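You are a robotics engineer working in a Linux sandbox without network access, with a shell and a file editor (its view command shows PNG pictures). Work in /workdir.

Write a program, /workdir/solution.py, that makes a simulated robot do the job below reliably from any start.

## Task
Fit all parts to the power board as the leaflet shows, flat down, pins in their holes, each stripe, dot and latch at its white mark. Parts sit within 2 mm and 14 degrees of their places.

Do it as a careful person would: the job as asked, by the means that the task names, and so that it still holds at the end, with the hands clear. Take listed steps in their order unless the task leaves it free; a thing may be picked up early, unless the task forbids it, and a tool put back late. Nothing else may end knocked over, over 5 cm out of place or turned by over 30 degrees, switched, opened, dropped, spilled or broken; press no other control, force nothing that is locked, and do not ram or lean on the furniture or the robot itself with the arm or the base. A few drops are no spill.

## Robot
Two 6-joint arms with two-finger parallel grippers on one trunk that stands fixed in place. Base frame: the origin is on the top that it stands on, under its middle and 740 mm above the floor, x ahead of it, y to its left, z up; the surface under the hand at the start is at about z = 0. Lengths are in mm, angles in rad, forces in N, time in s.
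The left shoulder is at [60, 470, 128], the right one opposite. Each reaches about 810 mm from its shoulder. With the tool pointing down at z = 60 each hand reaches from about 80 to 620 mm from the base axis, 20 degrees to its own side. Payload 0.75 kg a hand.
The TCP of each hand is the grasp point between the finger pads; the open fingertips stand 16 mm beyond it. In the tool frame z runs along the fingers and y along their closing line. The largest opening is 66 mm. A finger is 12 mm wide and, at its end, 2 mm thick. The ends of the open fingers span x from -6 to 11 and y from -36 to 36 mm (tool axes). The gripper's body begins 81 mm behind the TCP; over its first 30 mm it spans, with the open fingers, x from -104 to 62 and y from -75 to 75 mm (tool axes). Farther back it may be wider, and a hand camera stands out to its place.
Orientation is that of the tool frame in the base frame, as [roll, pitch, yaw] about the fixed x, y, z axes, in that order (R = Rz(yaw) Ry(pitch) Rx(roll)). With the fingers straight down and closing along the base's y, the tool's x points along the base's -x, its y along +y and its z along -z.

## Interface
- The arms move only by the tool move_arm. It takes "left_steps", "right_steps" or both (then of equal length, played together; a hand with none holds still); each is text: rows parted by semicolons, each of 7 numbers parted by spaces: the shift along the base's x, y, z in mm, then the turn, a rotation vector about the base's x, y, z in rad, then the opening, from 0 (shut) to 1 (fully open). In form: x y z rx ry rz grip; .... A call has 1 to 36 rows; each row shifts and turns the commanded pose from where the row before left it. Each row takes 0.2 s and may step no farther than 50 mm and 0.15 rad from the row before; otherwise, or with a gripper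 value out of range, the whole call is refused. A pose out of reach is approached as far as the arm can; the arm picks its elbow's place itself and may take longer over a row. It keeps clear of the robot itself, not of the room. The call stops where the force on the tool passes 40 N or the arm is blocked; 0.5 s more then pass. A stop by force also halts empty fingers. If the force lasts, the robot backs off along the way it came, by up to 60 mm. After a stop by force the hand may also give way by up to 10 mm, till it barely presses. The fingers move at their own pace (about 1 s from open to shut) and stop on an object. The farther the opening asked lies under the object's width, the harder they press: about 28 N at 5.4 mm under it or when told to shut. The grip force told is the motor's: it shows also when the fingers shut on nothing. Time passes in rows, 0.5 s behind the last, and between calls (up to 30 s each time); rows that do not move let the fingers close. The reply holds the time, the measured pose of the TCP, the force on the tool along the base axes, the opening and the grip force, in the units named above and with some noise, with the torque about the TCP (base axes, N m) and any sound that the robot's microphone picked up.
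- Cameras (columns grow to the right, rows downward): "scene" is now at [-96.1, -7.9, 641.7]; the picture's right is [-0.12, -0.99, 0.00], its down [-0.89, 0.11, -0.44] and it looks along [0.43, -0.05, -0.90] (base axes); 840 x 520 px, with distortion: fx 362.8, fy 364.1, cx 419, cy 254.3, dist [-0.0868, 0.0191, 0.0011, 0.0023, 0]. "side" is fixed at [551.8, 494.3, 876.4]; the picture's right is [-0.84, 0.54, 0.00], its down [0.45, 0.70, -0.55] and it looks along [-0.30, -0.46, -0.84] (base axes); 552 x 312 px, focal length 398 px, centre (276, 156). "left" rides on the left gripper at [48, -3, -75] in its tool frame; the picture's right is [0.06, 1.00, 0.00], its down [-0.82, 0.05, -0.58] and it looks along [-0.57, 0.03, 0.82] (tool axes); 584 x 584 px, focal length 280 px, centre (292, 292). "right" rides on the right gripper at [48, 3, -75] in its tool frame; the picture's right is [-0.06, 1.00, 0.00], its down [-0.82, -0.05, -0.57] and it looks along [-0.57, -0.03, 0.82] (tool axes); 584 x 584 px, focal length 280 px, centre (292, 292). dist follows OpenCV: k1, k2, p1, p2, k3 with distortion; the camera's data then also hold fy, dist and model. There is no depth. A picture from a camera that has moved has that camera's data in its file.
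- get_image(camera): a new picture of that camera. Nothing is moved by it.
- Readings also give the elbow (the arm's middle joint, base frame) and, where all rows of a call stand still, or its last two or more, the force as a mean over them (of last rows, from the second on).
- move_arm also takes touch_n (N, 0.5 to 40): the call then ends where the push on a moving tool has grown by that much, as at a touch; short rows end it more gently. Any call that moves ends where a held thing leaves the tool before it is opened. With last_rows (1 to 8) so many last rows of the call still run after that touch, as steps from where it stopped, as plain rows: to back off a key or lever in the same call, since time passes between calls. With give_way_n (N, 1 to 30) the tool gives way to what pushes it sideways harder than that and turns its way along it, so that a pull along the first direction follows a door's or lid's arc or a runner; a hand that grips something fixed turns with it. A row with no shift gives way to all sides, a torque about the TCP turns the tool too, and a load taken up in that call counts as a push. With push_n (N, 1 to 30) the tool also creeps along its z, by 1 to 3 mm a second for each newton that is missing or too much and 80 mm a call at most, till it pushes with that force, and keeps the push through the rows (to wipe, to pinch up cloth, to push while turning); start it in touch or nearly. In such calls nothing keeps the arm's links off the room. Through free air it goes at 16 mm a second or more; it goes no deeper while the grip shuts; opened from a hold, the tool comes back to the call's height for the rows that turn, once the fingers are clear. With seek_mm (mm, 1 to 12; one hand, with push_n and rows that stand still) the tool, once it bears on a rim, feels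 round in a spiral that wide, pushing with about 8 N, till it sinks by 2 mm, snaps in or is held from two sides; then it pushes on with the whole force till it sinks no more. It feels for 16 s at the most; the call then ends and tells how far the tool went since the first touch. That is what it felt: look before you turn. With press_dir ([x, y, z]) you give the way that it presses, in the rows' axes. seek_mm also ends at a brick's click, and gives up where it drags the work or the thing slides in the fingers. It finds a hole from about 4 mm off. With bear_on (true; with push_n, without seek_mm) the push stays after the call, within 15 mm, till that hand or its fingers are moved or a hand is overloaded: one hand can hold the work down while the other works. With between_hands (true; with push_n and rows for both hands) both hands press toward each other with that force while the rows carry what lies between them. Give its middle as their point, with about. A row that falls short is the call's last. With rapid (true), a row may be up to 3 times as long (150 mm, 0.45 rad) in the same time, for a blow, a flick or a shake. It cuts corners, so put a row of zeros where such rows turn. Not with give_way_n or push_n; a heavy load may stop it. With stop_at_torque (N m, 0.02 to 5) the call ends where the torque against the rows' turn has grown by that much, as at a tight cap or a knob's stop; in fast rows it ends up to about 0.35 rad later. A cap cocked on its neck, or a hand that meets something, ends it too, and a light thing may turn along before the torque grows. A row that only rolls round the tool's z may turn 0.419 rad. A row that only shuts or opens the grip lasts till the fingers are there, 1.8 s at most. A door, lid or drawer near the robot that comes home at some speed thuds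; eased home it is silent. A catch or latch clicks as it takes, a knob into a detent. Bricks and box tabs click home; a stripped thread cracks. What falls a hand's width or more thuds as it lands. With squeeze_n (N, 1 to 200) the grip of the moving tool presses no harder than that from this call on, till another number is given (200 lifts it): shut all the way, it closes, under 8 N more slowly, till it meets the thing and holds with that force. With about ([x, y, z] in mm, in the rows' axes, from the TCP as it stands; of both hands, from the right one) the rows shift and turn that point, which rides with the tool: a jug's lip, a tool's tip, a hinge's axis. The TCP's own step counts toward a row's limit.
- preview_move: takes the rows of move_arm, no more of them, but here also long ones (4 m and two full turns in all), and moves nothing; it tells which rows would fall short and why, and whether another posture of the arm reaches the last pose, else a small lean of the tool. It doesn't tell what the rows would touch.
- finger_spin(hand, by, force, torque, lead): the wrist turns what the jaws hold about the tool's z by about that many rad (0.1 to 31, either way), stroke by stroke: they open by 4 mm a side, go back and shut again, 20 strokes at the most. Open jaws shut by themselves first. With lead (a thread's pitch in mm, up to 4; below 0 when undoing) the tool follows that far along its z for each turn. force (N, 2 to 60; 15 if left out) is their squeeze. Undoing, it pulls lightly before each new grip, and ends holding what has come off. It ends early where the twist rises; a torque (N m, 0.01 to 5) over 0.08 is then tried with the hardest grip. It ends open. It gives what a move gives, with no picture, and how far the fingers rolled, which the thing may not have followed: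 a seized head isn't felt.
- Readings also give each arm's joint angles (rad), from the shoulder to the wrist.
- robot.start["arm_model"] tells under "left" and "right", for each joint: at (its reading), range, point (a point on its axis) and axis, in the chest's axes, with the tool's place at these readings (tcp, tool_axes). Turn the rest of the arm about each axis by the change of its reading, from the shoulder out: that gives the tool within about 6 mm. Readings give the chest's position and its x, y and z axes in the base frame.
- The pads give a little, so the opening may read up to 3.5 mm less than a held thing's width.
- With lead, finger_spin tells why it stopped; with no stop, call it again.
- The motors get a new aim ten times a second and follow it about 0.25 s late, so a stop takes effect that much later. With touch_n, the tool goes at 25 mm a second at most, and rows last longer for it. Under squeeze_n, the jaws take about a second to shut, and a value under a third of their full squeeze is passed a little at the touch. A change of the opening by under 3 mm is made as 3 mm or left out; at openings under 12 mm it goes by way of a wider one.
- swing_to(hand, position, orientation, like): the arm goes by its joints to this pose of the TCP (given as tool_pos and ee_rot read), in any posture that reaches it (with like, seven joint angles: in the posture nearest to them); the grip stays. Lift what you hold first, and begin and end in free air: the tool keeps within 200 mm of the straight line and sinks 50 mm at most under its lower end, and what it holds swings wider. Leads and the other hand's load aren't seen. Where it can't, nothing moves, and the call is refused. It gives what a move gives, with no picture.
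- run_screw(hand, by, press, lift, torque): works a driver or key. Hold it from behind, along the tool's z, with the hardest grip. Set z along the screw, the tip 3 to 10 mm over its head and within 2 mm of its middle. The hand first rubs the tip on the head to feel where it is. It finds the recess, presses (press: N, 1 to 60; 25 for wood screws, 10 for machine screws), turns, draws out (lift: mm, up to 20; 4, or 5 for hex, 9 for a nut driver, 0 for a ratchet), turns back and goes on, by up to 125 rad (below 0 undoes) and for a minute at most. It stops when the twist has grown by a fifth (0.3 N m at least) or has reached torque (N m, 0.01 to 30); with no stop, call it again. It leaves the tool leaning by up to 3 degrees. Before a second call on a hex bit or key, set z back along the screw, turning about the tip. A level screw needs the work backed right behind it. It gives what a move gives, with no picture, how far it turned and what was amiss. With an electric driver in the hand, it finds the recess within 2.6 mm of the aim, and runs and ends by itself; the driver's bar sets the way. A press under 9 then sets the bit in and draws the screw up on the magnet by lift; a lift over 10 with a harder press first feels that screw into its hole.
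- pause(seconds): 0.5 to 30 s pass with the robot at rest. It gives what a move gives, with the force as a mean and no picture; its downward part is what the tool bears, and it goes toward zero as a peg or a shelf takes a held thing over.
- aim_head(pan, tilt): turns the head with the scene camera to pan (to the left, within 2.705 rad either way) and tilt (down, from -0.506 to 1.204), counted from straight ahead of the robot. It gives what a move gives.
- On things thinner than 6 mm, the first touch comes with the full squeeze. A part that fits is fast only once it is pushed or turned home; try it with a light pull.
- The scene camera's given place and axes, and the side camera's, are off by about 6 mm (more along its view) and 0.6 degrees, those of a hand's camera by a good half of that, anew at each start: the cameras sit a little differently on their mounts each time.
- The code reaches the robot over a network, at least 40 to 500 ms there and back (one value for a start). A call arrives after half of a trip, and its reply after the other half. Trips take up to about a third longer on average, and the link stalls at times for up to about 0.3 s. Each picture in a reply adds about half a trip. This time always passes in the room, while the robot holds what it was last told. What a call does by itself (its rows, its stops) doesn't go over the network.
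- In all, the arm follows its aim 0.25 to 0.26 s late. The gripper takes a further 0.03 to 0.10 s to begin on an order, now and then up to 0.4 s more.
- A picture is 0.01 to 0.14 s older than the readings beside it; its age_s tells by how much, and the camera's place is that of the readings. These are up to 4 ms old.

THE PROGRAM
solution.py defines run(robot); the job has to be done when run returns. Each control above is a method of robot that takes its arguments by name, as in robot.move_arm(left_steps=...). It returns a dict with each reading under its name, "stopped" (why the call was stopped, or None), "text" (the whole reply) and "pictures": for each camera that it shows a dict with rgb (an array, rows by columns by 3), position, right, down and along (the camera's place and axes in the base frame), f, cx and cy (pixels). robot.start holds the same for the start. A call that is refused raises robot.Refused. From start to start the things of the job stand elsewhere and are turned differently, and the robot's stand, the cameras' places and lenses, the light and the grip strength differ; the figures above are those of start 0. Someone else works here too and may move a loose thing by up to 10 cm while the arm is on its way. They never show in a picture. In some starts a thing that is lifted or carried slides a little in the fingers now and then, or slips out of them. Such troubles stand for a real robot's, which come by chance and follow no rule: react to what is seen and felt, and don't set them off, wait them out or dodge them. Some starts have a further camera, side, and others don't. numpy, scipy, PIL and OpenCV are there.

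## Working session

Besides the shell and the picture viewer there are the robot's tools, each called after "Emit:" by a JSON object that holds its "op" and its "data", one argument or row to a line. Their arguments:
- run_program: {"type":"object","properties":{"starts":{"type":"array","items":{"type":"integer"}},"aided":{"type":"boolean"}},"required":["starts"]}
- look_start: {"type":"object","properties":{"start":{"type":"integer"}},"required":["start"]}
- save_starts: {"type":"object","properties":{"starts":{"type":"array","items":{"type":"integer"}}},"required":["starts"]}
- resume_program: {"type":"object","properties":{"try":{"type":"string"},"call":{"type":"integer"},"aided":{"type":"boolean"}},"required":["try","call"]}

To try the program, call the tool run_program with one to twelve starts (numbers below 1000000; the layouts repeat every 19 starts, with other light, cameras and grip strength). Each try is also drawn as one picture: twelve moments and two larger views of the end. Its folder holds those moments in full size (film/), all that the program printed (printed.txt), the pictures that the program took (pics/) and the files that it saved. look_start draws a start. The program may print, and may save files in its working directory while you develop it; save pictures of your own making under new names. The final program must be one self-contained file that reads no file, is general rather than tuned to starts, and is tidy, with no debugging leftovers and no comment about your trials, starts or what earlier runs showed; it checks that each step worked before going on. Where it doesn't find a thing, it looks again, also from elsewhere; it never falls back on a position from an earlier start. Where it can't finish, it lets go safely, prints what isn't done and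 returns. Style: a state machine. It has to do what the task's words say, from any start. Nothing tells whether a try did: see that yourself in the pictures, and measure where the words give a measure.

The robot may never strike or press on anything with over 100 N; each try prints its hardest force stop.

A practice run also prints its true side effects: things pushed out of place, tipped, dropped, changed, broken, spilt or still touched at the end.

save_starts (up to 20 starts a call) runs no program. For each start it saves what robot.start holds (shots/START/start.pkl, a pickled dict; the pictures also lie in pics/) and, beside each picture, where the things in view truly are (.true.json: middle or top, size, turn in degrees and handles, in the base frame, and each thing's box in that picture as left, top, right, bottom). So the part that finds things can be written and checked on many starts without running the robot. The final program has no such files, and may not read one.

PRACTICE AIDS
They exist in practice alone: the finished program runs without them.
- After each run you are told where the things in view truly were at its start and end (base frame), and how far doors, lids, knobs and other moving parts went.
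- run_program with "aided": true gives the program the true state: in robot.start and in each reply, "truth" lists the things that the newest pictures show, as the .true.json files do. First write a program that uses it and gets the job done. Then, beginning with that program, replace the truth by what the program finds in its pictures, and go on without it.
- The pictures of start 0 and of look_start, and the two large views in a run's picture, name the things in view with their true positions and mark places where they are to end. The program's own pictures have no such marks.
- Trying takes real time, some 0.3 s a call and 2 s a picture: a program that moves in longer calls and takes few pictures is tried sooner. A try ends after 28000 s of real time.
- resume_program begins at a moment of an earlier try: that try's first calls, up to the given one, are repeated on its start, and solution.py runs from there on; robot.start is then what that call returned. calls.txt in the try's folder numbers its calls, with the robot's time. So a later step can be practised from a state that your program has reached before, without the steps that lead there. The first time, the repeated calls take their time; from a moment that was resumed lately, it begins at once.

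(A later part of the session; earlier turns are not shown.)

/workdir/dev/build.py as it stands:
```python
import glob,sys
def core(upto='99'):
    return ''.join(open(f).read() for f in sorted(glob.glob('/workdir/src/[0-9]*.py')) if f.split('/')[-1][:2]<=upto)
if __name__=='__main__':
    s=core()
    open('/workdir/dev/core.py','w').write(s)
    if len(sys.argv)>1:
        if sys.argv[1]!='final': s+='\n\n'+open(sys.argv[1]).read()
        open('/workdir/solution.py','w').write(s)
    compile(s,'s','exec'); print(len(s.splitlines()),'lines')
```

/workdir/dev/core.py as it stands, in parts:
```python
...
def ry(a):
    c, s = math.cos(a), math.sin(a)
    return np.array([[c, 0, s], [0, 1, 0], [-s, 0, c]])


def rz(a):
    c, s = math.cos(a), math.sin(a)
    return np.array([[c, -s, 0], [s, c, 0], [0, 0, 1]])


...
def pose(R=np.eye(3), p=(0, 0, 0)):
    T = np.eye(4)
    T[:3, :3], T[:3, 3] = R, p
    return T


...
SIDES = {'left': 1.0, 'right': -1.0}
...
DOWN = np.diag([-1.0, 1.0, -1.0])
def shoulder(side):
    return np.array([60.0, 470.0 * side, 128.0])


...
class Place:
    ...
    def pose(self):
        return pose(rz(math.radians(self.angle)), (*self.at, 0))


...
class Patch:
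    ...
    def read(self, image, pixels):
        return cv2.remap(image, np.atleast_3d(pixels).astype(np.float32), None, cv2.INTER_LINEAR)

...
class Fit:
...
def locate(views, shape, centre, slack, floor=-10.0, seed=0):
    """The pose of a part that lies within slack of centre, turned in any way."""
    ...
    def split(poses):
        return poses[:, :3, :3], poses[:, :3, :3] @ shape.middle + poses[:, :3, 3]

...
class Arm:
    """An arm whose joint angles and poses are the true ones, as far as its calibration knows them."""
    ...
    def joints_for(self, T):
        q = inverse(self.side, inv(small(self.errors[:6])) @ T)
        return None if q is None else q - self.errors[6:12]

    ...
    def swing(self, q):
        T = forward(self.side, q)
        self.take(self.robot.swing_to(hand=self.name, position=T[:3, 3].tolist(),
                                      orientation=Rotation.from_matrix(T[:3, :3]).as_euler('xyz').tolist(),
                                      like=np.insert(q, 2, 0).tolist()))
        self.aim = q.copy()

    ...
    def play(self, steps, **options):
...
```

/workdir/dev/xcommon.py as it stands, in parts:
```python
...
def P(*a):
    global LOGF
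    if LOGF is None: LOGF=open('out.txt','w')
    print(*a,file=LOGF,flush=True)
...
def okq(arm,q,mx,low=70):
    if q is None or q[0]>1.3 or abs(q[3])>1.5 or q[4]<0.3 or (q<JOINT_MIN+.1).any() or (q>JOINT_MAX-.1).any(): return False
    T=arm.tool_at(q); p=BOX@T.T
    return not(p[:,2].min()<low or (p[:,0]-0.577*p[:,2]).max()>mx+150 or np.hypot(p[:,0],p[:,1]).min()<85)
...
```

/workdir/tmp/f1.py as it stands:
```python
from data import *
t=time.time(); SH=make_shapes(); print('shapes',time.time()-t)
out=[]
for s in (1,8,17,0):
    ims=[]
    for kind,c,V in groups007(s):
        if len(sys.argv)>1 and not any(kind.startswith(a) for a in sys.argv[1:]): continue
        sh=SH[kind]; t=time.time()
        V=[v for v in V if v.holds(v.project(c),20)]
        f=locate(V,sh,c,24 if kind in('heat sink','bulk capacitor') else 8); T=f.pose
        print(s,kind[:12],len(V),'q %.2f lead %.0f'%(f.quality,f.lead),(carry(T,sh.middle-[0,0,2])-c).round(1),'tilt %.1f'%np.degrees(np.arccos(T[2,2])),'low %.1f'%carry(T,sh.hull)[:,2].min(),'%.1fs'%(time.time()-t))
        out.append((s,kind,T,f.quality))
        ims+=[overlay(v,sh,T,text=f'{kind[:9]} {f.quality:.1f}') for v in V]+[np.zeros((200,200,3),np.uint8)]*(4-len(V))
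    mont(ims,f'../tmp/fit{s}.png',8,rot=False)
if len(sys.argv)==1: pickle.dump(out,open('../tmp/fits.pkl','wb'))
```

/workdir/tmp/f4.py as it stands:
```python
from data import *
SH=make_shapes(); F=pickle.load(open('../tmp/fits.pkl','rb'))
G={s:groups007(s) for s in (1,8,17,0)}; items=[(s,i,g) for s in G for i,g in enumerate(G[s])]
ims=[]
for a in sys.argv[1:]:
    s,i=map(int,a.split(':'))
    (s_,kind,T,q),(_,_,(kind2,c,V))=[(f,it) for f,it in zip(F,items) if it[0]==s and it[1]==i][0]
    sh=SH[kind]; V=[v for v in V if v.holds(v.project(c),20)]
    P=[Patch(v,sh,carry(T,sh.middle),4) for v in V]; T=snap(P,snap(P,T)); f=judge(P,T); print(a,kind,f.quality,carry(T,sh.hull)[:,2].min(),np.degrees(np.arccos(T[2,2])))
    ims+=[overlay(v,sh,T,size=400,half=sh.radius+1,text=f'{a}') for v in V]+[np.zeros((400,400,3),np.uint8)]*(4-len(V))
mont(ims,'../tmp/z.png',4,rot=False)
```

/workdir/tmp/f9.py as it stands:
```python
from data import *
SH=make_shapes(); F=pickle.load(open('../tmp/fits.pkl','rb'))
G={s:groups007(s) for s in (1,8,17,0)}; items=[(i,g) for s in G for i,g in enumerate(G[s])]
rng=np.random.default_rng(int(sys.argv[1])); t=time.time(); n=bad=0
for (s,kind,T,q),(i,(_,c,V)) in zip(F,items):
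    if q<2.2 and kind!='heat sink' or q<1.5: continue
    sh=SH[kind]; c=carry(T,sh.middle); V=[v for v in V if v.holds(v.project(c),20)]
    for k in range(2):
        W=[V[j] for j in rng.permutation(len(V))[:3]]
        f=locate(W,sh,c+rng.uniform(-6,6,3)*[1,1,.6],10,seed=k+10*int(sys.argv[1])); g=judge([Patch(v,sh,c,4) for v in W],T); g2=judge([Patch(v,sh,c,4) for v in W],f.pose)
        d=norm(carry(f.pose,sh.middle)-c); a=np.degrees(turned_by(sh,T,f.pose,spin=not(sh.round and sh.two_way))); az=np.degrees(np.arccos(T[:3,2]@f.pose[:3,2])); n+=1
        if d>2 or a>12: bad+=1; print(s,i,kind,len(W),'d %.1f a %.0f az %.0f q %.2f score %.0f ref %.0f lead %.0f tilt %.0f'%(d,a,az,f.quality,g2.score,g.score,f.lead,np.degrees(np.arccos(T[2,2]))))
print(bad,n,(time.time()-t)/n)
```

View /workdir/tmp/mosaic.png

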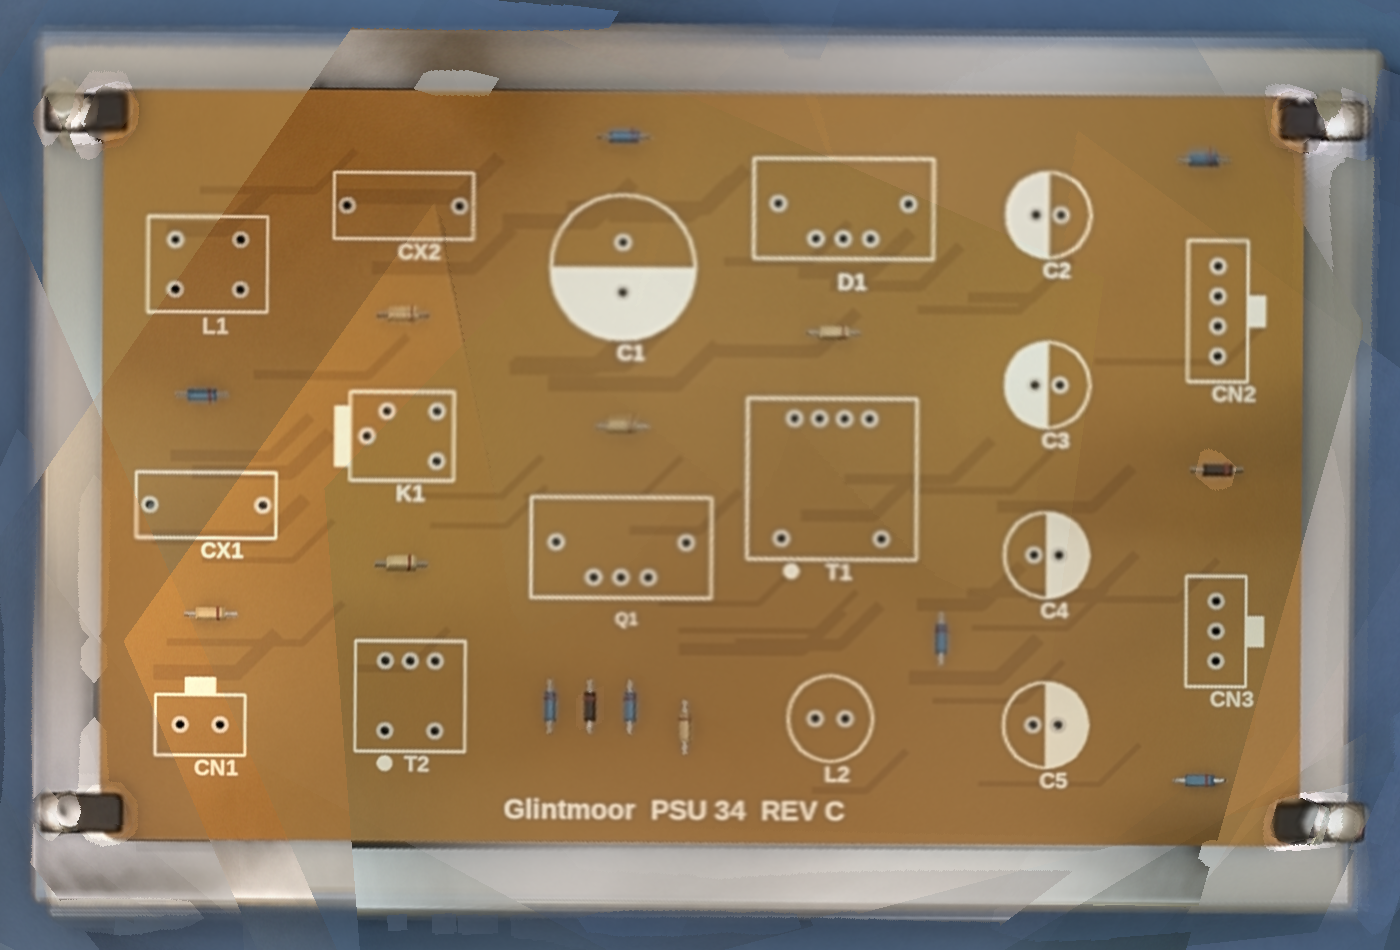

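```bash
cd /workdir
cat dev/x2.py; ls runs/009_start1 runs/008_start1 | head -30; head -50 runs/009_start1/out.txt
```

```text
exec(open('/workdir/dev/xcommon.py').read())
import os
def tr(*rows): return [np.r_[r,0,0,0] for r in rows]
def free(robot):
    a=Arm(robot,'left'); b=Arm(robot,'right'); b.swing(b.PARK)
    T=pose(DOWN,(350,60,110)); q=a.joints_for(T); a.swing(q)
    S=[1,1,1,1e3,1e3,1e3]
    def rep(tag):
        a.look(); P(tag,gap(a.tool,T)*S,(a.read-q)*1e3,a.reply['time_s'])
    d=np.where(a.joints_for(moved(T,(0,0,-5)))-q>=0,1.,-1.); back=a.joints_for(moved(T,(0,0,25)))-q; P(back*1e3); back=np.where(-d*back>WIDTH,back,-d*WIDTH)
    for k in range(5): a.follow([q+back,q],stride=15,rest=1); rep('fast')
    a.swing(q)
    for k in range(5): a.follow([q+back]+[q+back*t for t in (.6,.35,.25,.18,.12,.07,.03,0)],stride=15,rest=1); rep('slow')
    a.swing(q)
    for k in range(5): a.play(tr((0,0,12.5),(0,0,12.5),(0,0,-12.5),(0,0,-12.5),(0,0,0))); rep('trans fast')
    slow=tr((0,0,12.5),(0,0,12.5),(0,0,-10),(0,0,-6),(0,0,-3),(0,0,-2),(0,0,-1.5),(0,0,-1.5),(0,0,-1),(0,0,0))
    for k in range(5): a.play(slow); rep('trans slow')
    for k in range(4): a.swing(q+back); a.swing(q); rep('swing')
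    for k in range(6): a.play(tr((0.4,0,0))+slow); rep('x+0.4')
    for k in range(6): a.play(tr((0,0.4,0))+slow); rep('y+0.4')
    a.swing(q); a.play(slow); rep('reset')
    for k in range(6): a.play([np.r_[0,0,0,0,0,0.002]]+slow); rep('rz+2')
    for k in range(6): a.play([np.r_[0,0,0,0.002,0,0]]+slow); rep('rx+2')
    a.swing(q); a.play(slow); rep('reset')
    for k in range(8): a.play(tr((0,0,-1),(0,0,0))); rep('z-1')
    for k in range(5): a.play([np.r_[0,0,-1,1e-5,1e-5,1e-5],np.zeros(6)]); rep('z-1 r')
    out=[]
    for n,(p,R,g) in enumerate([((200,130,300),DOWN,1),((200,130,300),rz(-1.57)@DOWN,1),((200,130,300),rz(-1.57)@DOWN,0),((200,130,300),rz(-3.14)@DOWN,0),
            ((200,60,330),rx(-1.2)@DOWN,1),((200,60,330),rx(-1.2)@rz(-1.57)@DOWN,1),((200,60,330),rx(-1.2)@rz(-1.57)@DOWN,0),((200,60,330),rx(-1.2)@rz(-3.14)@DOWN,1),((200,60,330),rx(-1.2)@rz(1.57)@DOWN,1),
            ((200,60,330),rx(-1.2)@rz(-0.8)@DOWN,1),((200,60,330),rx(-1.2)@rz(0.8)@DOWN,1)]):
        q=a.joints_for(pose(R,p))
        if q is None or q[0]>1.33 or (q<JOINT_MIN).any() or (q>JOINT_MAX).any(): P('skip',n,q); continue
        try: a.swing(q)
        except robot.Refused as e: P(e); continue
        a.grip=g; a.play([np.zeros(6)])
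        out.append((robot.get_image(camera='scene')['pictures']['scene'],a.tool,g))
    pickle.dump(out,open('grip.pkl','wb'))
def run(robot):
    if os.getcwd().endswith('start4'): return free(robot)
    trt=robot.start['truth']; bt=[t for t in trt if t['name']=='power board'][0]
    arms,pr,board=setup(robot,n=6); a=arms['left']
    W=board@inv(pose(rz(np.radians(bt['yaw'])),(*bt['centre'][:2],24)))
    t=[t for t in trt if t['name']=='film capacitor' and t['tilt']==0][0]
    part=W@pose(rz(np.radians(t['yaw'])),(*t['centre'][:2],14))
    G=pose(DOWN,(0,0,22))
    a.grip=0.45
    a.follow([a.joints_for(moved(part@G,(0,0,90)))])
    v=settle(a,moved(part@G,(0,0,25)),tag='hover',n=2)
    line(a,np.array([0,0,-25.])); a.grip=0; a.play([np.zeros(6)]); v=a.look()
    g=inv(part)@a.tool; hold=inv(pose(DOWN,(g[0,3],0,g[2,3])))
    line(a,np.array([0,0,90.]),30)
    goal=lambda: board@PLACES[6].pose@pose(rz(np.pi))
    def rep(tag):
        nonlocal board
        r=a.reply; v=a.look(); c=v.pose.copy(); pts,pix=pr.register(v,board,(3,0.02)); rel=inv(goal())@v.pose@inv(a.mount)@hold
        B=c@inv(v.pose)@board
        P(tag,rel[:3,3],turn_vector(rel[:3,:3])*1e3,len(pts),'board',gap(B@PLACES[6].pose,board@PLACES[6].pose)[[0,1,5]]*[1,1,1e3],'F',r['left_wrist_force'],r['time_s'],r['stopped'],extra(r),'lag',(a.read-a.aim)*1e3)
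        return v,B
    for k,(off,kw) in enumerate([((1.8,0),dict(push_n=8,seek_mm=3)),((0,1.8),dict(push_n=8,seek_mm=3)),((-2,-2),dict(push_n=8,seek_mm=4)),((0,-1.8),dict(push_n=3,seek_mm=3)),((-1.8,0),dict(push_n=3,seek_mm=3)),
            ((0,0),dict(push_n=3)),((2.5,0),dict(push_n=3)),((2.5,0),dict(touch_n=4)),((0,0),dict(push_n=8,seek_mm=2))]):
        a.swing(a.joints_for(moved(goal()@inv(hold),(0,0,60))))
        T=moved(goal()@pose(p=(*off,0))@inv(hold),(0,0,8))
        v=settle(a,T,n=2,tag=str(off)); v,B=rep('hover %s %s'%(off,kw))
        if 'touch_n' in kw:
            a.play(tr(*[(0,0,-1)]*12),**kw); rep('   touched'); a.play(tr((0,0,0))); rep('   rest')
        else:
            a.play(tr((0,0,0),(0,0,0)),**kw); rep('   after'); a.play(tr((0,0,0))); v,B=rep('   rest'); save('d%d'%k,v)
        if k==8: break
        a.play(tr(*[(0,0,8)]*5)); v,B=rep('   up')
        board=pose(rz(yaw_of(B)),(*B[:2,3],24))
    a.grip=0.35; a.play([np.zeros(6)]); a.play(tr(*[(0,0,12)]*5)); save('end',a.look())
    a.swing(a.PARK)
runs/008_start1:
calls.txt
d0.png
d1.png
d2.png
d3.png
d4.png
d5.png
d6.png
d7.png
d8.png
d9.png
end.png
film
film.png
grip.pkl
h0.png
h1.png
h2.png
h3.png
h4.png
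h5.png
h6.png
h7.png
h8.png
h9.png
out.txt
p0.png
p1.png
p2.png
left calib [0.4  0.27 0.46 0.4  0.33 0.39] [-0.   -0.   -1.19 -2.05 -3.57 -0.    0.    0.34 -0.32  0.77  0.91 -2.03  1.36 -4.02 -5.4  -2.97 -1.16  0.63] [354.99 -41.51  24.  ] -90.23693381209435
   settle hover 0 [  3.23  -1.69  12.41 -14.83 -25.86   3.44] reading [  4.11  -1.83  12.37 -15.74 -28.03   2.72] lag [ 0.45 -1.65 -0.84 -4.58  6.95  6.14] [ 1.  1.  1.  1. -1. -1.]
   settle hover 1 [ 0.73 -0.42 -0.26 -3.3  -0.83  0.31] reading [ 1.54 -0.36 -0.48 -4.59 -0.76  0.23] lag [-1.   -0.33 -1.7  -2.12  3.83  3.75] [ 1.  1.  1.  1. -1. -1.]
   settle (1.8, 0) 0 [ 0.03 -0.05 -1.19  3.48 -0.52  0.18] reading [ 0.98 -0.32 -1.41  2.42 -1.44  0.79] lag [-0.03  3.   -3.39 -4.65  4.74  5.67] [ 1.  1.  1.  1. -1. -1.]
   settle (1.8, 0) 1 [ 0.09  0.85 -0.64 -0.24  3.46  1.04] reading [ 0.78  0.85 -0.69 -0.8   3.5   1.76] lag [-2.33  2.71 -0.65 -1.55  4.09  3.45] [ 1.  1.  1.  1. -1. -1.]
hover (1.8, 0) {'push_n': 8, 'seek_mm': 3} [2.85 0.13 7.23] [3.34 0.12 1.15] 39 board [ 0.03 -0.18 -0.16] F [1.3, -3.1, 3.6] 42.0 None [] lag [-2.17  2.86 -0.26 -1.54  3.85  3.55]
   after [-0.   -0.41  0.12] [ 12.98  11.9  -29.76] 33 board [ 0.2  -0.13 -0.28] F [-15.4, 13.7, 14.1] 60.1 None [] lag [ -6.4   17.34  -1.16  13.8  -13.44 -36.66]
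   rest [-0.07 -0.45  0.13] [ 13.42  11.64 -29.06] 33 board [ 0.29 -0.25 -0.39] F [-14.7, 12.7, 13.8] 61.3 None [] lag [ -6.5   18.38  -3.03  14.03 -12.3  -36.23]
   up [ 7.22 -6.46 14.06] [ 30.02 -27.01  -3.62] 39 board [ 0.2  -0.4  -0.89] F [-4.2, 4.6, -3.5] 63.4 None [] lag [-20.04  27.53 -67.04   3.21  83.68 -20.71]
   settle (0, 1.8) 0 [-0.97 -0.92 -0.43  1.1  -2.2  -0.44] reading [-0.11 -1.   -0.62  0.6  -3.53 -0.31] lag [ 1.26  3.66 -0.85 -4.09  2.99  7.37] [ 1.  1.  1.  1. -1. -1.]
   settle (0, 1.8) 1 [0.29 0.38 0.56 0.03 2.7  0.88] reading [ 1.28  0.47  0.3  -0.7   2.5   1.58] lag [-0.52  3.63 -2.75 -1.79  6.5   5.78] [ 1.  1.  1.  1. -1. -1.]
hover (0, 1.8) {'push_n': 8, 'seek_mm': 3} [0.2  1.57 8.36] [ 2.67 -0.17  0.57] 40 board [-0.11  0.21  0.2 ] F [1.5, -2.2, 3.2] 68.8 None [] lag [-0.38  3.67 -2.52 -1.76  6.55  5.82]
   after [-0.97 -0.14  0.19] [ 7.06 -7.04 -5.41] 34 board [0.05 0.08 0.2 ] F [-1.4, 1.6, 1.3] 79.9 stopped in row 2 (left hand): it sank and bears again, or is held from two sides; the commanded pose is now the measured one [] lag [ -2.07  26.48 -13.41  -1.39   2.1   -2.01]
   rest [-0.96 -0.16  0.23] [ 7.43 -6.95 -5.1 ] 34 board [0.1  0.05 0.15] F [-0.4, 1.3, -0.9] 81.2 None [] lag [ -2.28  26.55 -13.85  -1.05   2.47  -2.08]
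   up [ 1.91  1.97 22.64] [ 28.04 -33.23  -4.59] 41 board [0.04 0.05 0.2 ] F [-0.8, 1.7, -5.4] 83.2 None [] lag [ -2.38  17.17 -74.89  -0.53 106.75  -1.34]
   settle (-2, -2) 0 [-0.4   1.23 -0.67 -0.44 -0.1  -1.93] reading [ 0.55  1.34 -0.81 -0.67 -1.48 -1.6 ] lag [-1.33 -0.34  6.6  -1.62  0.7   2.99] [ 1.  1.  1.  1. -1. -1.]
   settle (-2, -2) 1 [-0.37 -1.35  0.79 -2.83 -2.55  0.9 ] reading [ 0.44 -1.45  0.38 -2.54 -2.54  1.33] lag [ 0.97 -0.68  4.44 -2.11 -0.59  6.34] [ 1.  1.  1.  1. -1. -1.]
hover (-2, -2) {'push_n': 8, 'seek_mm': 4} [-3.46 -1.79  8.63] [-2.57  2.05  0.79] 36 board [-0.21  0.07  0.05] F [2.1, -2.8, 3.5] 88.8 None [] lag [ 1.13 -0.64  4.67 -2.12 -0.53  6.44]
   after [0.02 0.43 0.27] [-10.27  32.32  -8.04] 33 board [ 0.05 -0.   -0.38] F [-4.1, 4.8, -2.0] 104.6 stopped in row 2 (left hand): it sank and bears again, or is held from two sides; the commanded pose is now the measured one [] lag [ -4.53 -26.44  80.1   10.15 -78.74 -12.83]
   rest [0.02 0.42 0.46] [-9.72 31.88 -7.84] 33 board [ 0.08  0.01 -0.36] F [-3.9, 4.6, -1.9] 105.8 None [] lag [ -4.75 -26.21  79.29  10.5  -77.69 -12.95]
   up [ 1.97  2.   21.92] [14.27  1.48 -8.55] 41 board [0.11 0.12 0.09] F [-1.6, 1.3, -5.9] 107.8 None [] lag [ -5.37 -29.27   8.73  11.57  34.66 -12.92]
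   settle (0, -1.8) 0 [ 1.63 -0.73  0.14  2.12 -1.91  3.74] reading [ 2.42 -0.69 -0.32  1.44 -3.42  3.27] lag [ 0.27  5.08 -6.19 -5.02  4.92 10.23] [ 1.  1.  1.  1. -1. -1.]
   settle (0, -1.8) 1 [-0.65  2.45 -2.92  1.54  7.19 -6.35] reading [ 0.34  2.09 -2.99  0.98  5.61 -5.67] lag [-3.44  3.76  6.37  0.17 -0.88 -1.43] [ 1.  1.  1.  1. -1. -1.]
hover (0, -1.8) {'push_n': 3, 'seek_mm': 3} [ 2.69 -0.91  4.84] [ 7.38 -1.78 -6.49] 39 board [-0.04 -0.07 -0.02] F [2.9, -3.5, 2.0] 113.5 None [] lag [-3.41  3.84  7.2   0.19 -1.25 -1.57]
   after [ 9.44 -4.35  4.23] [ 6.9   9.24 -7.87] 38 board [ 0.15  0.03 -0.36] F [-6.2, 6.0, 9.7] 123.8 None [] lag [-20.   -13.24  38.83   6.6  -23.19 -22.04]
   rest [ 9.36 -4.47  4.23] [ 6.69  9.53 -7.78] 38 board [ 0.14 -0.01 -0.4 ] F [-6.4, 6.1, 10.5] 125.0 None [] lag [-20.04 -12.88  38.24   6.6  -23.27 -22.02]
   up [11.61 -3.1  22.58] [ 30.17 -21.75  -8.62] 38 board [-0.03 -0.22 -0.26] F [-3.8, 4.5, -4.0] 127.1 None [] lag [-19.67 -11.09 -27.95   5.41  79.83 -21.01]
   settle (-1.8, 0) 0 [ 0.67 -0.6   1.9  -1.82 -7.59  4.51] reading [ 1.36 -0.55  1.66 -2.21 -8.6   5.62] lag [-1.8   0.7   5.14 -5.29 -2.39  6.32] [ 1.  1.  1.  1. -1. -1.]
   settle (-1.8, 0) 1 [-0.36 -0.1   0.02 -0.51  0.68  0.56] reading [ 0.66 -0.27 -0.21 -0.65  0.51 -0.49] lag [-1.44  0.21  5.94 -4.39 -2.72  6.98] [ 1.  1.  1.  1. -1. -1.]
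hover (-1.8, 0) {'push_n': 3, 'seek_mm': 3} [-1.9   0.31  7.9 ] [ 0.41 -0.32  0.58] 37 board [-0.19  0.01 -0.05] F [1.7, -2.6, 4.0] 132.5 None [] lag [-1.29  0.36  6.33 -4.35 -2.94  7.09]
   after [-1.08 -0.57  0.11] [ 9.37 -7.27  5.14] 34 board [ 0.27  0.11 -0.06] F [2.3, 1.0, 12.0] 150.8 None [] lag [-6.   17.63  3.49 -0.72 -6.7   5.79]
   rest [-1.07 -0.56  0.1 ] [ 9.05 -6.92  5.19] 34 board [ 0.31  0.07 -0.03] F [0.7, 1.2, 11.8] 152.0 None [] lag [-5.99 17.45  3.88 -0.71 -7.37  5.87]
   up [ 2.1   2.55 15.16] [ 33.21 -37.65  -9.14] 40 board [-0.    0.22 -0.06] F [-1.4, 2.1, -4.8] 154.1 None [] lag [ -4.61  15.45 -44.89  -0.13  82.5   -6.86]
   settle (0, 0) 0 [-1.09 -0.53 -0.08  0.72  5.13 -1.73] reading [-0.05 -0.5  -0.3   1.22  3.58 -1.43] lag [-0.57  2.12  2.88 -0.43  1.96  4.95] [ 1.  1.  1.  1. -1. -1.]
   settle (0, 0) 1 [ 0.73 -0.62 -0.61  0.81  0.72 -1.32] reading [ 1.45 -0.9  -1.01  0.29  0.55 -1.38] lag [-1.09  6.81 -3.25 -0.3   4.47  3.07] [ 1.  1.  1.  1. -1. -1.]
hover (0, 0) {'push_n': 3} [-0.32 -0.58  7.24] [ 0.77 -2.01 -1.06] 40 board [ 0.11 -0.26 -0.36] F [0.4, -2.4, 3.5] 159.4 None [] lag [-1.11  7.06 -3.38 -0.26  4.67  2.94]
   after [-0.53 -0.62  4.26] [ 0.34 -0.98 -2.18] 37 board [ 0.1  -0.33 -0.03] F [1.5, -2.2, 3.0] 161.2 None [] lag [-0.81 10.34  1.13 -0.26 -4.19  2.43]
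   rest [-0.3  -0.39  3.75] [ 1.09 -2.35 -2.19] 38 board [ 0.15 -0.37 -0.1 ] F [1.7, -1.1, 3.4] 162.4 None [] lag [-0.78 10.91  1.7  -0.17 -4.09  2.35]
   up [ 5.08  4.07 18.07] [ 31.49 -41.28  -5.08] 39 board [ 0.23 -0.23  0.12] F [-2.5, 2.3, -4.4] 164.4 None [] lag [ -0.67  10.84 -46.46   1.28  94.53  -0.43]
   settle (2.5, 0) 0 [-0.06  0.71  0.32 -4.26 -4.91  0.51] reading [ 0.53  0.62  0.28 -4.5  -5.64  0.75] lag [-1.19 -0.1   7.77 -1.94 -5.94  3.99] [ 1.  1.  1.  1. -1. -1.]
   settle (2.5, 0) 1 [-1.4   0.31  0.84  3.45  2.62 -2.69] reading [-0.48  0.53  0.41  4.26  1.65 -1.48] lag [ 0.66 -1.7   7.64 -1.77  0.12  3.11] [ 1.  1.  1.  1. -1. -1.]
hover (2.5, 0) {'push_n': 3} [3.15 1.21 8.7 ] [ 2.34 -3.65 -2.62] 39 board [-0.26 -0.15 -0.05] F [1.1, -1.2, 2.2] 169.8 None [] lag [ 0.55 -1.76  8.05 -1.77  0.07  3.01]
   after [2.91 1.15 5.86] [ 1.96 -3.15 -3.45] 39 board [-0.1  -0.07  0.04] F [1.5, -2.8, 4.5] 171.5 None [] lag [ 0.47  1.84 12.36 -1.96 -8.72  2.23]
   rest [3.14 1.37 5.34] [ 2.68 -4.08 -3.52] 39 board [-0.47 -0.21  0.19] F [-0.2, -1.1, 3.3] 172.8 None [] lag [ 1.23  1.9  13.83 -1.7  -8.97  2.99]
   up [ 8.04  4.91 21.9 ] [ 31.31 -43.46  -6.87] 39 board [-0.21 -0.24  0.28] F [-1.3, 2.2, -4.6] 174.8 None [] lag [  0.84   2.26 -43.26  -1.6   96.62  -0.56]
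   settle (2.5, 0) 0 [ 0.6  -0.61 -0.14 -3.76 -1.77  2.55] reading [ 1.44 -0.93 -0.52 -4.52 -3.65  3.39] lag [ 0.12 -1.45  7.7  -1.03 -4.29  4.89] [ 1.  1.  1.  1. -1. -1.]
   settle (2.5, 0) 1 [0.62 0.39 0.43 5.49 1.09 1.34] reading [ 1.52  0.37 -0.2   6.3   0.72  1.2 ] lag [-0.45  1.82  0.48 -3.4   4.78  6.37] [ 1.  1.  1.  1. -1. -1.]
hover (2.5, 0) {'touch_n': 4} [ 2.84 -0.62  8.01] [ 1.08 -5.84  1.52] 39 board [-0.03  0.19 -0.24] F [0.9, -1.3, 3.5] 180.3 None [] lag [-0.44  2.16  0.55 -3.43  4.66  6.33]
   touched [ 1.57 -1.32  4.48] [-1.12 -0.95  0.71] 38 board [ 0.13  0.35 -0.5 ] F [-2.0, 3.1, 1.8] 183.2 stopped in row 8 (left hand): the force on the tool changed by as much as was asked; the commanded pose now lies on the row's line, as far along as the tool got [] lag [-0.97  7.74  4.11 -2.44 -9.18  4.44]
   rest [ 1.49 -1.3   4.54] [-0.63 -0.55  1.07] 39 board [ 0.2   0.38 -0.52] F [-1.5, 0.9, 0.2] 184.4 None [] lag [-1.24  7.76  3.79 -1.83 -9.02  4.31]
```

```bash
cd /workdir; cat runs/009_start4/out.txt | cut -c1-130; tail -22 runs/009_start1/out.txt | cut -c1-260 | grep -v settle
```

```text
[  0.   -11.19 -65.01   0.    76.2    0.  ]
fast [ 0.59  2.47 -2.86  4.69  1.48 -1.64] [-3.22 -1.13 11.56 -1.54 -5.75 -4.61] 5.2
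fast [ 0.99  1.11 -2.26  4.18  1.49 -2.08] [-2.42  3.36  1.92 -1.23 -1.02 -4.31] 7.8
fast [ 1.08  2.99 -3.48 11.72  0.29 -1.81] [-2.6   2.6   7.36 -6.65 -0.25 -3.39] 10.3
fast [ 2.16  2.23 -3.19 11.39  0.66 -2.53] [-3.66  7.19 -1.38 -6.15  3.85 -5.27] 12.9
fast [ 1.47  2.5  -2.57  6.75  1.86 -2.26] [-4.31  2.03  5.23 -2.44 -0.69 -6.19] 15.6
slow [ 1.38  2.39 -3.61 11.97  3.06 -2.34] [-3.22  6.65  0.94 -4.52  3.93 -4.87] 19.9
slow [ 0.22  2.5  -3.5   6.7   2.51 -2.14] [-2.51  0.07 11.71 -1.87 -4.87 -4.35] 23.5
slow [ 0.81  1.58 -1.78  4.41  3.96 -1.02] [-3.4   2.42  1.9   0.67  1.57 -4.52] 27.1
slow [ 1.1   2.79 -2.21  7.29  2.78 -1.26] [-4.21  0.83  6.08 -2.    0.65 -5.17] 30.6
slow [ 0.52  1.93 -1.74  4.23  1.2  -1.72] [-2.48 -0.71  7.09 -1.49 -2.24 -3.97] 34.2
trans fast [ 0.3   2.47 -3.87  8.49  4.1  -1.35] [-2.7   2.4   9.02 -1.6  -2.12 -3.81] 36.7
trans fast [ 0.53  1.75 -2.8   5.64  2.36 -1.56] [-2.34  1.95  6.14 -1.37 -2.13 -3.69] 38.5
trans fast [ 0.46  1.95 -3.83  7.01  3.24 -1.5 ] [-2.44  3.05  7.78 -1.44 -3.25 -3.71] 40.2
trans fast [-0.4   1.39 -3.07  7.73  4.11 -1.94] [-0.5   3.28  4.83 -1.13  0.58 -2.26] 42.0
trans fast [-0.19  1.19 -2.97  7.77  4.   -2.03] [-0.56  4.29  2.76 -1.24  1.6  -2.4 ] 43.7
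trans slow [-0.83  1.68 -4.44 10.37  5.74 -1.97] [-0.07  4.64  7.16 -1.33 -0.02 -1.84] 46.5
trans slow [-0.49  1.45 -4.02  9.88  5.3  -1.92] [-0.32  5.36  4.53 -1.41  1.24 -2.01] 49.2
trans slow [-0.01  1.07 -2.77  8.56  4.15 -1.61] [-0.59  5.54 -0.02 -1.59  3.86 -1.97] 52.0
trans slow [-0.65  1.65 -4.45 10.97  6.08 -1.66] [-0.28  5.7   5.42 -1.4   1.35 -1.73] 54.7
trans slow [ 0.14  0.83 -3.6   9.37  4.84 -1.62] [-0.6   7.96 -1.32 -1.49  3.8  -1.99] 57.5
swing [ 1.52  1.99 -2.19 10.34  2.51 -1.78] [-3.19  6.07 -2.89 -4.    6.68 -4.38] 59.4
swing [ 1.25  2.14 -1.84  8.58 -0.64 -2.23] [-2.31  2.29  2.36 -5.56  1.97 -3.71] 61.4
swing [ 1.01  2.24 -2.08  7.3   0.   -2.24] [-2.53  1.03  5.29 -4.28 -0.37 -4.12] 63.3
swing [ 1.28  2.14 -1.89  7.46  0.37 -2.58] [-2.94  2.12  2.81 -4.08  1.36 -4.9 ] 65.2
x+0.4 [ 1.03  2.07 -3.58  9.21  2.32 -2.61] [-2.69  4.8   3.98 -3.5   0.07 -4.76] 68.1
x+0.4 [ 1.4   1.57 -2.54  7.9   1.45 -2.6 ] [-2.73  5.34 -0.45 -3.45  2.39 -4.8 ] 71.1
x+0.4 [ 1.58  1.39 -2.36  8.    1.72 -2.4 ] [-2.87  6.39 -2.87 -3.28  3.98 -4.78] 74.0
x+0.4 [ 1.68  1.15 -3.06  7.54  1.66 -2.31] [-2.86  7.46 -2.33 -3.06  1.97 -4.71] 77.0
x+0.4 [ 2.36  0.9  -2.77  7.75  1.89 -1.75] [-3.69  9.88 -7.42 -3.    4.94 -4.99] 79.9
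x+0.4 [ 1.93  1.38 -3.95 10.1   3.72 -1.68] [-3.59 10.4  -4.31 -2.87  4.29 -4.83] 82.9
y+0.4 [ 1.83  1.7  -4.4  11.64  4.96 -1.46] [-3.86 10.97 -3.73 -2.76  5.11 -4.9 ] 85.8
y+0.4 [ 1.73  1.9  -4.6  11.34  4.95 -1.05] [-3.99 10.05 -1.49 -2.59  3.55 -4.65] 88.8
y+0.4 [ 1.74  2.09 -5.46 12.57  6.24 -1.11] [-4.34 11.35 -0.79 -2.26  3.3  -5.1 ] 91.8
y+0.4 [ 1.43  2.84 -7.11 14.74  7.64 -1.32] [-4.67 11.34  4.84 -2.39  0.24 -5.61] 94.7
y+0.4 [ 2.24  2.9  -6.91 14.4   7.56 -1.72] [-6.09 12.61  2.   -2.28  1.5  -7.45] 97.7
y+0.4 [ 2.23  3.01 -7.21 14.38  7.6  -1.46] [-6.23 12.45  3.29 -2.24  0.38 -7.34] 100.6
reset [ 0.33  1.62 -7.12 13.86  7.72 -2.46] [-1.71 12.2   3.4  -1.77  0.17 -3.89] 104.2
rz+2 [-0.21  1.91 -7.94 15.11  8.19 -2.71] [-1.03 11.65  7.12 -2.11 -1.71 -3.4 ] 107.2
rz+2 [-0.17  1.48 -7.33 13.91 10.09  2.79] [-1.51 12.78  3.14  0.2   1.27  1.24] 110.1
rz+2 [-0.03  1.27 -6.41 12.94  9.48  4.18] [-1.53 12.27  0.87  0.28  2.9   2.61] 113.1
rz+2 [ 0.07  1.36 -6.61 12.71  9.56  4.33] [-1.86 12.21  1.65  0.47  2.03  2.39] 116.0
rz+2 [ 0.05  1.09 -7.02 13.01  9.82  4.42] [-1.53 13.6   0.69  0.52  2.    2.81] 119.0
rz+2 [-0.05  1.24 -6.96 14.73 10.78 11.24] [-1.49 14.37 -0.82  0.37  4.7   9.69] 121.9
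rx+2 [ 0.06  1.25 -6.65 14.85 10.6  11.23] [-1.6  14.4  -1.92  0.15  5.77  9.61] 124.9
rx+2 [ 0.11  0.88 -6.22 13.98  9.92 11.12] [-1.24 14.56 -3.65  0.1   6.23  9.86] 127.8
rx+2 [ 0.32  1.02 -5.41 14.53  9.83 11.14] [-1.58 14.38 -6.06 -0.3   9.22  9.6 ] 130.8
rx+2 [-0.32  1.63 -6.79 17.51 11.65 10.82] [-1.16 14.59 -1.74 -0.52  8.18  9.74] 133.8
rx+2 [-0.19  1.42 -5.97 17.26 11.28 10.86] [-1.06 14.73 -4.74 -0.67 10.62  9.9 ] 136.7
rx+2 [ 0.4   1.46 -4.31 21.36  6.19  9.56] [  0.53  15.22 -11.16  -7.24  16.99  11.12] 139.7
reset [ 0.31  0.88 -6.65 16.31  6.52  1.11] [ 0.12 15.23 -3.32 -4.13  5.18  1.86] 143.2
z-1 [ 0.12  1.27 -8.2  17.59  7.65  0.93] [-0.1  15.9   0.78 -3.95  2.1   1.45] 144.4
z-1 [-0.07  1.58 -9.55 19.28  8.84  0.57] [-0.15 16.99  3.51 -3.96  0.35  1.06] 145.6
z-1 [ 0.08  1.41 -9.83 18.42  8.27  0.57] [-0.2  17.21  4.05 -3.93 -1.45  1.  ] 146.7
z-1 [  0.04   1.78 -10.79  17.69   7.43   0.96] [-0.45 15.8   9.71 -4.2  -6.77  1.2 ] 147.9
z-1 [  0.13   1.78 -11.1   17.69   7.57   1.02] [-0.65 16.26  9.96 -4.09 -7.41  1.05] 149.0
z-1 [  0.14   1.58 -12.19  16.5    7.38   0.8 ] [ -0.65  16.84  12.66  -3.55 -11.78   0.75] 150.2
z-1 [  0.2    1.45 -12.76  16.     6.59   1.07] [ -0.46  17.1   14.13  -3.91 -14.36   1.28] 151.3
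z-1 [  0.23   1.46 -13.84  14.71   6.15   1.07] [ -0.67  16.92  18.09  -3.53 -19.46   1.01] 152.5
z-1 r [  0.37   1.19 -14.42  13.89   5.61   1.07] [ -0.61  17.71  18.69  -3.49 -21.82   1.08] 153.6
z-1 r [  0.37   1.3  -14.73  13.93   5.72   1.1 ] [ -0.75  17.66  19.81  -3.43 -22.8    0.96] 154.8
z-1 r [  0.21   1.7  -16.46  14.96   6.5    1.53] [ -0.96  18.33  24.57  -3.39 -26.92   1.19] 155.9
z-1 r [  0.12   1.74 -16.95  14.25   6.29   1.41] [ -0.97  17.85  27.05  -3.15 -29.64   1.02] 157.1
z-1 r [  0.05   1.71 -18.13  13.88   5.87   1.4 ] [ -0.77  18.27  30.35  -3.28 -33.89   1.25] 158.2
hover (0, 0) {'push_n': 3} [-0.32 -0.58  7.24] [ 0.77 -2.01 -1.06] 40 board [ 0.11 -0.26 -0.36] F [0.4, -2.4, 3.5] 159.4 None [] lag [-1.11  7.06 -3.38 -0.26  4.67  2.94]
   after [-0.53 -0.62  4.26] [ 0.34 -0.98 -2.18] 37 board [ 0.1  -0.33 -0.03] F [1.5, -2.2, 3.0] 161.2 None [] lag [-0.81 10.34  1.13 -0.26 -4.19  2.43]
   rest [-0.3  -0.39  3.75] [ 1.09 -2.35 -2.19] 38 board [ 0.15 -0.37 -0.1 ] F [1.7, -1.1, 3.4] 162.4 None [] lag [-0.78 10.91  1.7  -0.17 -4.09  2.35]
   up [ 5.08  4.07 18.07] [ 31.49 -41.28  -5.08] 39 board [ 0.23 -0.23  0.12] F [-2.5, 2.3, -4.4] 164.4 None [] lag [ -0.67  10.84 -46.46   1.28  94.53  -0.43]
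hover (2.5, 0) {'push_n': 3} [3.15 1.21 8.7 ] [ 2.34 -3.65 -2.62] 39 board [-0.26 -0.15 -0.05] F [1.1, -1.2, 2.2] 169.8 None [] lag [ 0.55 -1.76  8.05 -1.77  0.07  3.01]
   after [2.91 1.15 5.86] [ 1.96 -3.15 -3.45] 39 board [-0.1  -0.07  0.04] F [1.5, -2.8, 4.5] 171.5 None [] lag [ 0.47  1.84 12.36 -1.96 -8.72  2.23]
   rest [3.14 1.37 5.34] [ 2.68 -4.08 -3.52] 39 board [-0.47 -0.21  0.19] F [-0.2, -1.1, 3.3] 172.8 None [] lag [ 1.23  1.9  13.83 -1.7  -8.97  2.99]
   up [ 8.04  4.91 21.9 ] [ 31.31 -43.46  -6.87] 39 board [-0.21 -0.24  0.28] F [-1.3, 2.2, -4.6] 174.8 None [] lag [  0.84   2.26 -43.26  -1.6   96.62  -0.56]
hover (2.5, 0) {'touch_n': 4} [ 2.84 -0.62  8.01] [ 1.08 -5.84  1.52] 39 board [-0.03  0.19 -0.24] F [0.9, -1.3, 3.5] 180.3 None [] lag [-0.44  2.16  0.55 -3.43  4.66  6.33]
   touched [ 1.57 -1.32  4.48] [-1.12 -0.95  0.71] 38 board [ 0.13  0.35 -0.5 ] F [-2.0, 3.1, 1.8] 183.2 stopped in row 8 (left hand): the force on the tool changed by as much as was asked; the commanded pose now lies on the row's line, as far along as the too
   rest [ 1.49 -1.3   4.54] [-0.63 -0.55  1.07] 39 board [ 0.2   0.38 -0.52] F [-1.5, 0.9, 0.2] 184.4 None [] lag [-1.24  7.76  3.79 -1.83 -9.02  4.31]
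   up [ 4.06  0.52 26.35] [ 21.84 -31.94   0.52] 40 board [ 0.1   0.09 -0.3 ] F [-1.4, 0.7, -5.3] 186.4 None [] lag [ -0.89   4.76 -65.64  -1.76 100.94   4.38]
hover (0, 0) {'push_n': 8, 'seek_mm': 2} [0.99 2.06 5.84] [-1.15 -6.02 -2.45] 39 board [-0.11  0.41 -0.23] F [2.7, -3.2, 2.7] 191.8 None [] lag [ 1.39 -2.11 14.79 -5.84 -4.57  5.11]
   after [ 0.03  0.22 -0.09] [ -2.46  11.83 -22.15] 33 board [-0.07  0.16  0.11] F [-1.1, 1.6, 10.7] 210.1 None [] lag [ -4.55   0.09  32.32   4.49 -40.   -23.49]
   rest [ 0.02  0.21 -0.1 ] [ -2.53  11.87 -22.16] 33 board [-0.08  0.18  0.1 ] F [-0.5, 2.5, 10.6] 211.4 None [] lag [ -4.54   0.08  32.34   4.45 -40.03 -23.5 ]
```

```bash
cd /workdir/dev; export PYTHONPATH=.:$PYTHONPATH; cat > x3.py <<'E'
exec(open('/workdir/dev/xcommon.py').read())
import os
def run(robot):
    arms={h:Arm(robot,h) for h in SIDES}
    for a in arms.values(): a.swing(a.PARK)
    s=int(os.getcwd().split('start')[-1]); a=arms['left' if s%2 else 'right']; rng=np.random.default_rng(s); out=[]
    while len(out)<14:
        r=rng.uniform(200,640); w=rng.uniform(0.5,1.2)
        T=pose(rz(rng.uniform(-3,3))@ry(rng.choice([0,0.75]))@rz(rng.choice([0,np.pi]))@DOWN,shoulder(a.side)+[r*np.cos(w),-a.side*r*np.sin(w),rng.uniform(0,40)])
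        q=a.joints_for(T)
        if not okq(a,q,310,100) or abs(q[5])>2.8 or q[2]<0.45: continue
        d=np.array([.03,.07,-.07,.05,.05,.05])*rng.choice([-1,1],6); d[2]=-d[1]; L=[]
        try:
            for sg in (1,-1):
                for t in (1,.2,0): a.swing(q+sg*t*d)
                L.append(a.read-q)
        except robot.Refused as e: P(e); continue
        out.append((q,d,L)); P(q,(L[0]+L[1])*500,(L[0]-L[1])*np.sign(d)*500)
        pickle.dump(out,open('lag.pkl','wb'))
    a.swing(a.PARK)
    q=a.joints_for(pose(DOWN,(600,-a.side*100,200)))
    a.play([np.r_[40,-a.side*20,0,0,0,0]]*16); P(a.reply['text'])
E
python3 build.py x3.py
```

```text
1080 lines
```

Emit:
{"op": "run_program", "data": {
  "starts": [1,2,3],
  "aided": true
}}

```text
start 1: the program ran to its end; ended at 112 s after 88 calls; force stops 0; side effects: none; picture: runs/010_start1/film.png
truly, at the start (base frame, mm): power board middle [360.0, -40.0, 19.0], turned -90.0 degrees; mains connector middle [185.0, 190.0, 5.0], turned -109.0 degrees; output connector middle [441.0, -329.0, 18.0], turned -90.0 degrees; backlight connector middle [261.0, -451.0, 5.0], turned -168.0 degrees; relay middle [173.0, 120.0, 10.0], turned -78.0 degrees; drum choke middle [240.0, -36.0, 15.0], turned -97.0 degrees; film capacitor middle [202.0, 41.0, 10.0], turned 71.0 degrees; film capacitor middle [355.0, 249.0, 22.0], turned 0.0 degrees; line choke middle [355.0, 195.0, 23.0], turned -90.0 degrees; small transformer middle [326.0, 138.0, 21.0], turned -123.0 degrees; large transformer middle [490.0, 138.0, 24.0], turned 146.0 degrees; small capacitor middle [152.0, -369.0, 7.0], turned 24.0 degrees; small capacitor middle [499.0, -116.0, 14.0], turned 103.0 degrees; small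 capacitor middle [471.0, -369.0, 8.0], turned -180.0 degrees; small capacitor middle [515.0, -325.0, 12.0], turned 66.0 degrees; heat sink middle [484.0, 244.0, 27.0], turned 103.0 degrees
truly, at the end (base frame, mm): power board middle [360.0, -40.0, 19.0], turned -90.0 degrees; mains connector middle [185.0, 190.0, 5.0], turned -109.0 degrees; output connector middle [441.0, -329.0, 18.0], turned -90.0 degrees; backlight connector middle [261.0, -451.0, 5.0], turned -168.0 degrees; relay middle [173.0, 120.0, 10.0], turned -78.0 degrees; drum choke middle [240.0, -36.0, 15.0], turned -97.0 degrees; film capacitor middle [202.0, 41.0, 10.0], turned 71.0 degrees; film capacitor middle [355.0, 249.0, 22.0], turned 0.0 degrees; line choke middle [355.0, 195.0, 23.0], turned -90.0 degrees; small transformer middle [326.0, 138.0, 21.0], turned -123.0 degrees; large transformer middle [490.0, 138.0, 24.0], turned 146.0 degrees; small capacitor middle [152.0, -369.0, 7.0], turned 24.0 degrees; small capacitor middle [499.0, -116.0, 14.0], turned 103.0 degrees; small capacitor middle [471.0, -369.0, 8.0], turned -180.0 degrees; small capacitor middle [515.0, -325.0, 12.0], turned 66.0 degrees; heat sink middle [484.0, 244.0, 27.0], turned 103.0 degrees

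start 2: the program ran to its end; ended at 113 s after 88 calls; force stops 0; side effects: none; picture: runs/010_start2/film.png
truly, at the start (base frame, mm): power board middle [360.0, 10.0, 19.0], turned -90.0 degrees; mains connector middle [204.0, 296.0, 8.0], turned -104.0 degrees; output connector middle [318.0, -269.0, 19.0], turned -11.0 degrees; backlight connector middle [188.0, -274.0, 5.0], turned -131.0 degrees; relay middle [270.0, 191.0, 20.0], turned 0.0 degrees; drum choke middle [218.0, 148.0, 14.0], turned 170.0 degrees; film capacitor middle [240.0, 16.0, 14.0], turned 80.0 degrees; film capacitor middle [355.0, 299.0, 22.0], turned 0.0 degrees; line choke middle [355.0, 245.0, 23.0], turned -90.0 degrees; small transformer middle [388.0, 197.0, 21.0], turned -90.0 degrees; large transformer middle [488.0, 194.0, 24.0], turned 108.0 degrees; small capacitor middle [209.0, -346.0, 7.0], turned -77.0 degrees; small capacitor middle [321.0, -178.0, 23.0], turned 0.0 degrees; small capacitor middle [355.0, -225.0, 22.0], turned 0.0 degrees; small capacitor middle [506.0, -316.0, 13.0], turned -175.0 degrees; heat sink middle [466.0, 361.0, 9.0], turned -24.0 degrees
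truly, at the end (base frame, mm): power board middle [360.0, 10.0, 19.0], turned -90.0 degrees; mains connector middle [204.0, 296.0, 8.0], turned -104.0 degrees; output connector middle [318.0, -269.0, 19.0], turned -11.0 degrees; backlight connector middle [188.0, -274.0, 5.0], turned -131.0 degrees; relay middle [270.0, 191.0, 20.0], turned 0.0 degrees; drum choke middle [218.0, 148.0, 14.0], turned 170.0 degrees; film capacitor middle [240.0, 16.0, 14.0], turned 80.0 degrees; film capacitor middle [355.0, 299.0, 22.0], turned 0.0 degrees; line choke middle [355.0, 245.0, 23.0], turned -90.0 degrees; small transformer middle [388.0, 197.0, 21.0], turned -90.0 degrees; large transformer middle [488.0, 194.0, 24.0], turned 108.0 degrees; small capacitor middle [209.0, -346.0, 7.0], turned -77.0 degrees; small capacitor middle [321.0, -178.0, 23.0], turned 0.0 degrees; small capacitor middle [355.0, -225.0, 22.0], turned 0.0 degrees; small capacitor middle [506.0, -316.0, 13.0], turned -175.0 degrees; heat sink middle [466.0, 361.0, 9.0], turned -24.0 degrees

start 3: the program ran to its end; ended at 114 s after 88 calls; force stops 0; side effects: none; picture: runs/010_start3/film.png
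truly, at the start (base frame, mm): power board middle [310.0, 10.0, 19.0], turned -90.0 degrees; mains connector middle [196.0, 336.0, 8.0], turned 179.0 degrees; output connector middle [312.0, -328.0, 6.0], turned 11.0 degrees; backlight connector middle [188.0, -410.0, 5.0], turned -10.0 degrees; relay middle [180.0, 195.0, 20.0], turned 35.0 degrees; drum choke middle [180.0, 36.0, 14.0], turned 37.0 degrees; film capacitor middle [154.0, 338.0, 10.0], turned 107.0 degrees; film capacitor middle [343.0, 260.0, 20.0], turned 177.0 degrees; line choke middle [305.0, 245.0, 23.0], turned -90.0 degrees; small transformer middle [438.0, -69.0, 19.0], turned -34.0 degrees; large transformer middle [438.0, 42.0, 23.0], turned 135.0 degrees; small capacitor middle [94.0, -193.0, 7.0], turned 110.0 degrees; small capacitor middle [357.0, -175.0, 23.0], turned -174.0 degrees; small capacitor middle [443.0, -291.0, 14.0], turned 45.0 degrees; small capacitor middle [364.0, -284.0, 23.0], turned -106.0 degrees; heat sink middle [314.0, 364.0, 9.0], turned 16.0 degrees
truly, at the end (base frame, mm): power board middle [310.0, 10.0, 19.0], turned -90.0 degrees; mains connector middle [196.0, 336.0, 8.0], turned 179.0 degrees; output connector middle [312.0, -328.0, 6.0], turned 11.0 degrees; backlight connector middle [188.0, -410.0, 5.0], turned -10.0 degrees; relay middle [180.0, 195.0, 20.0], turned 35.0 degrees; drum choke middle [180.0, 36.0, 14.0], turned 37.0 degrees; film capacitor middle [154.0, 338.0, 10.0], turned 107.0 degrees; film capacitor middle [343.0, 260.0, 20.0], turned 177.0 degrees; line choke middle [305.0, 245.0, 23.0], turned -90.0 degrees; small transformer middle [438.0, -69.0, 19.0], turned -34.0 degrees; large transformer middle [438.0, 42.0, 23.0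], turned 135.0 degrees; small capacitor middle [94.0, -193.0, 7.0], turned 110.0 degrees; small capacitor middle [357.0, -175.0, 23.0], turned -174.0 degrees; small capacitor middle [443.0, -291.0, 14.0], turned 45.0 degrees; small capacitor middle [364.0, -284.0, 23.0], turned -106.0 degrees; heat sink middle [314.0, 364.0, 9.0], turned 16.0 degrees
```

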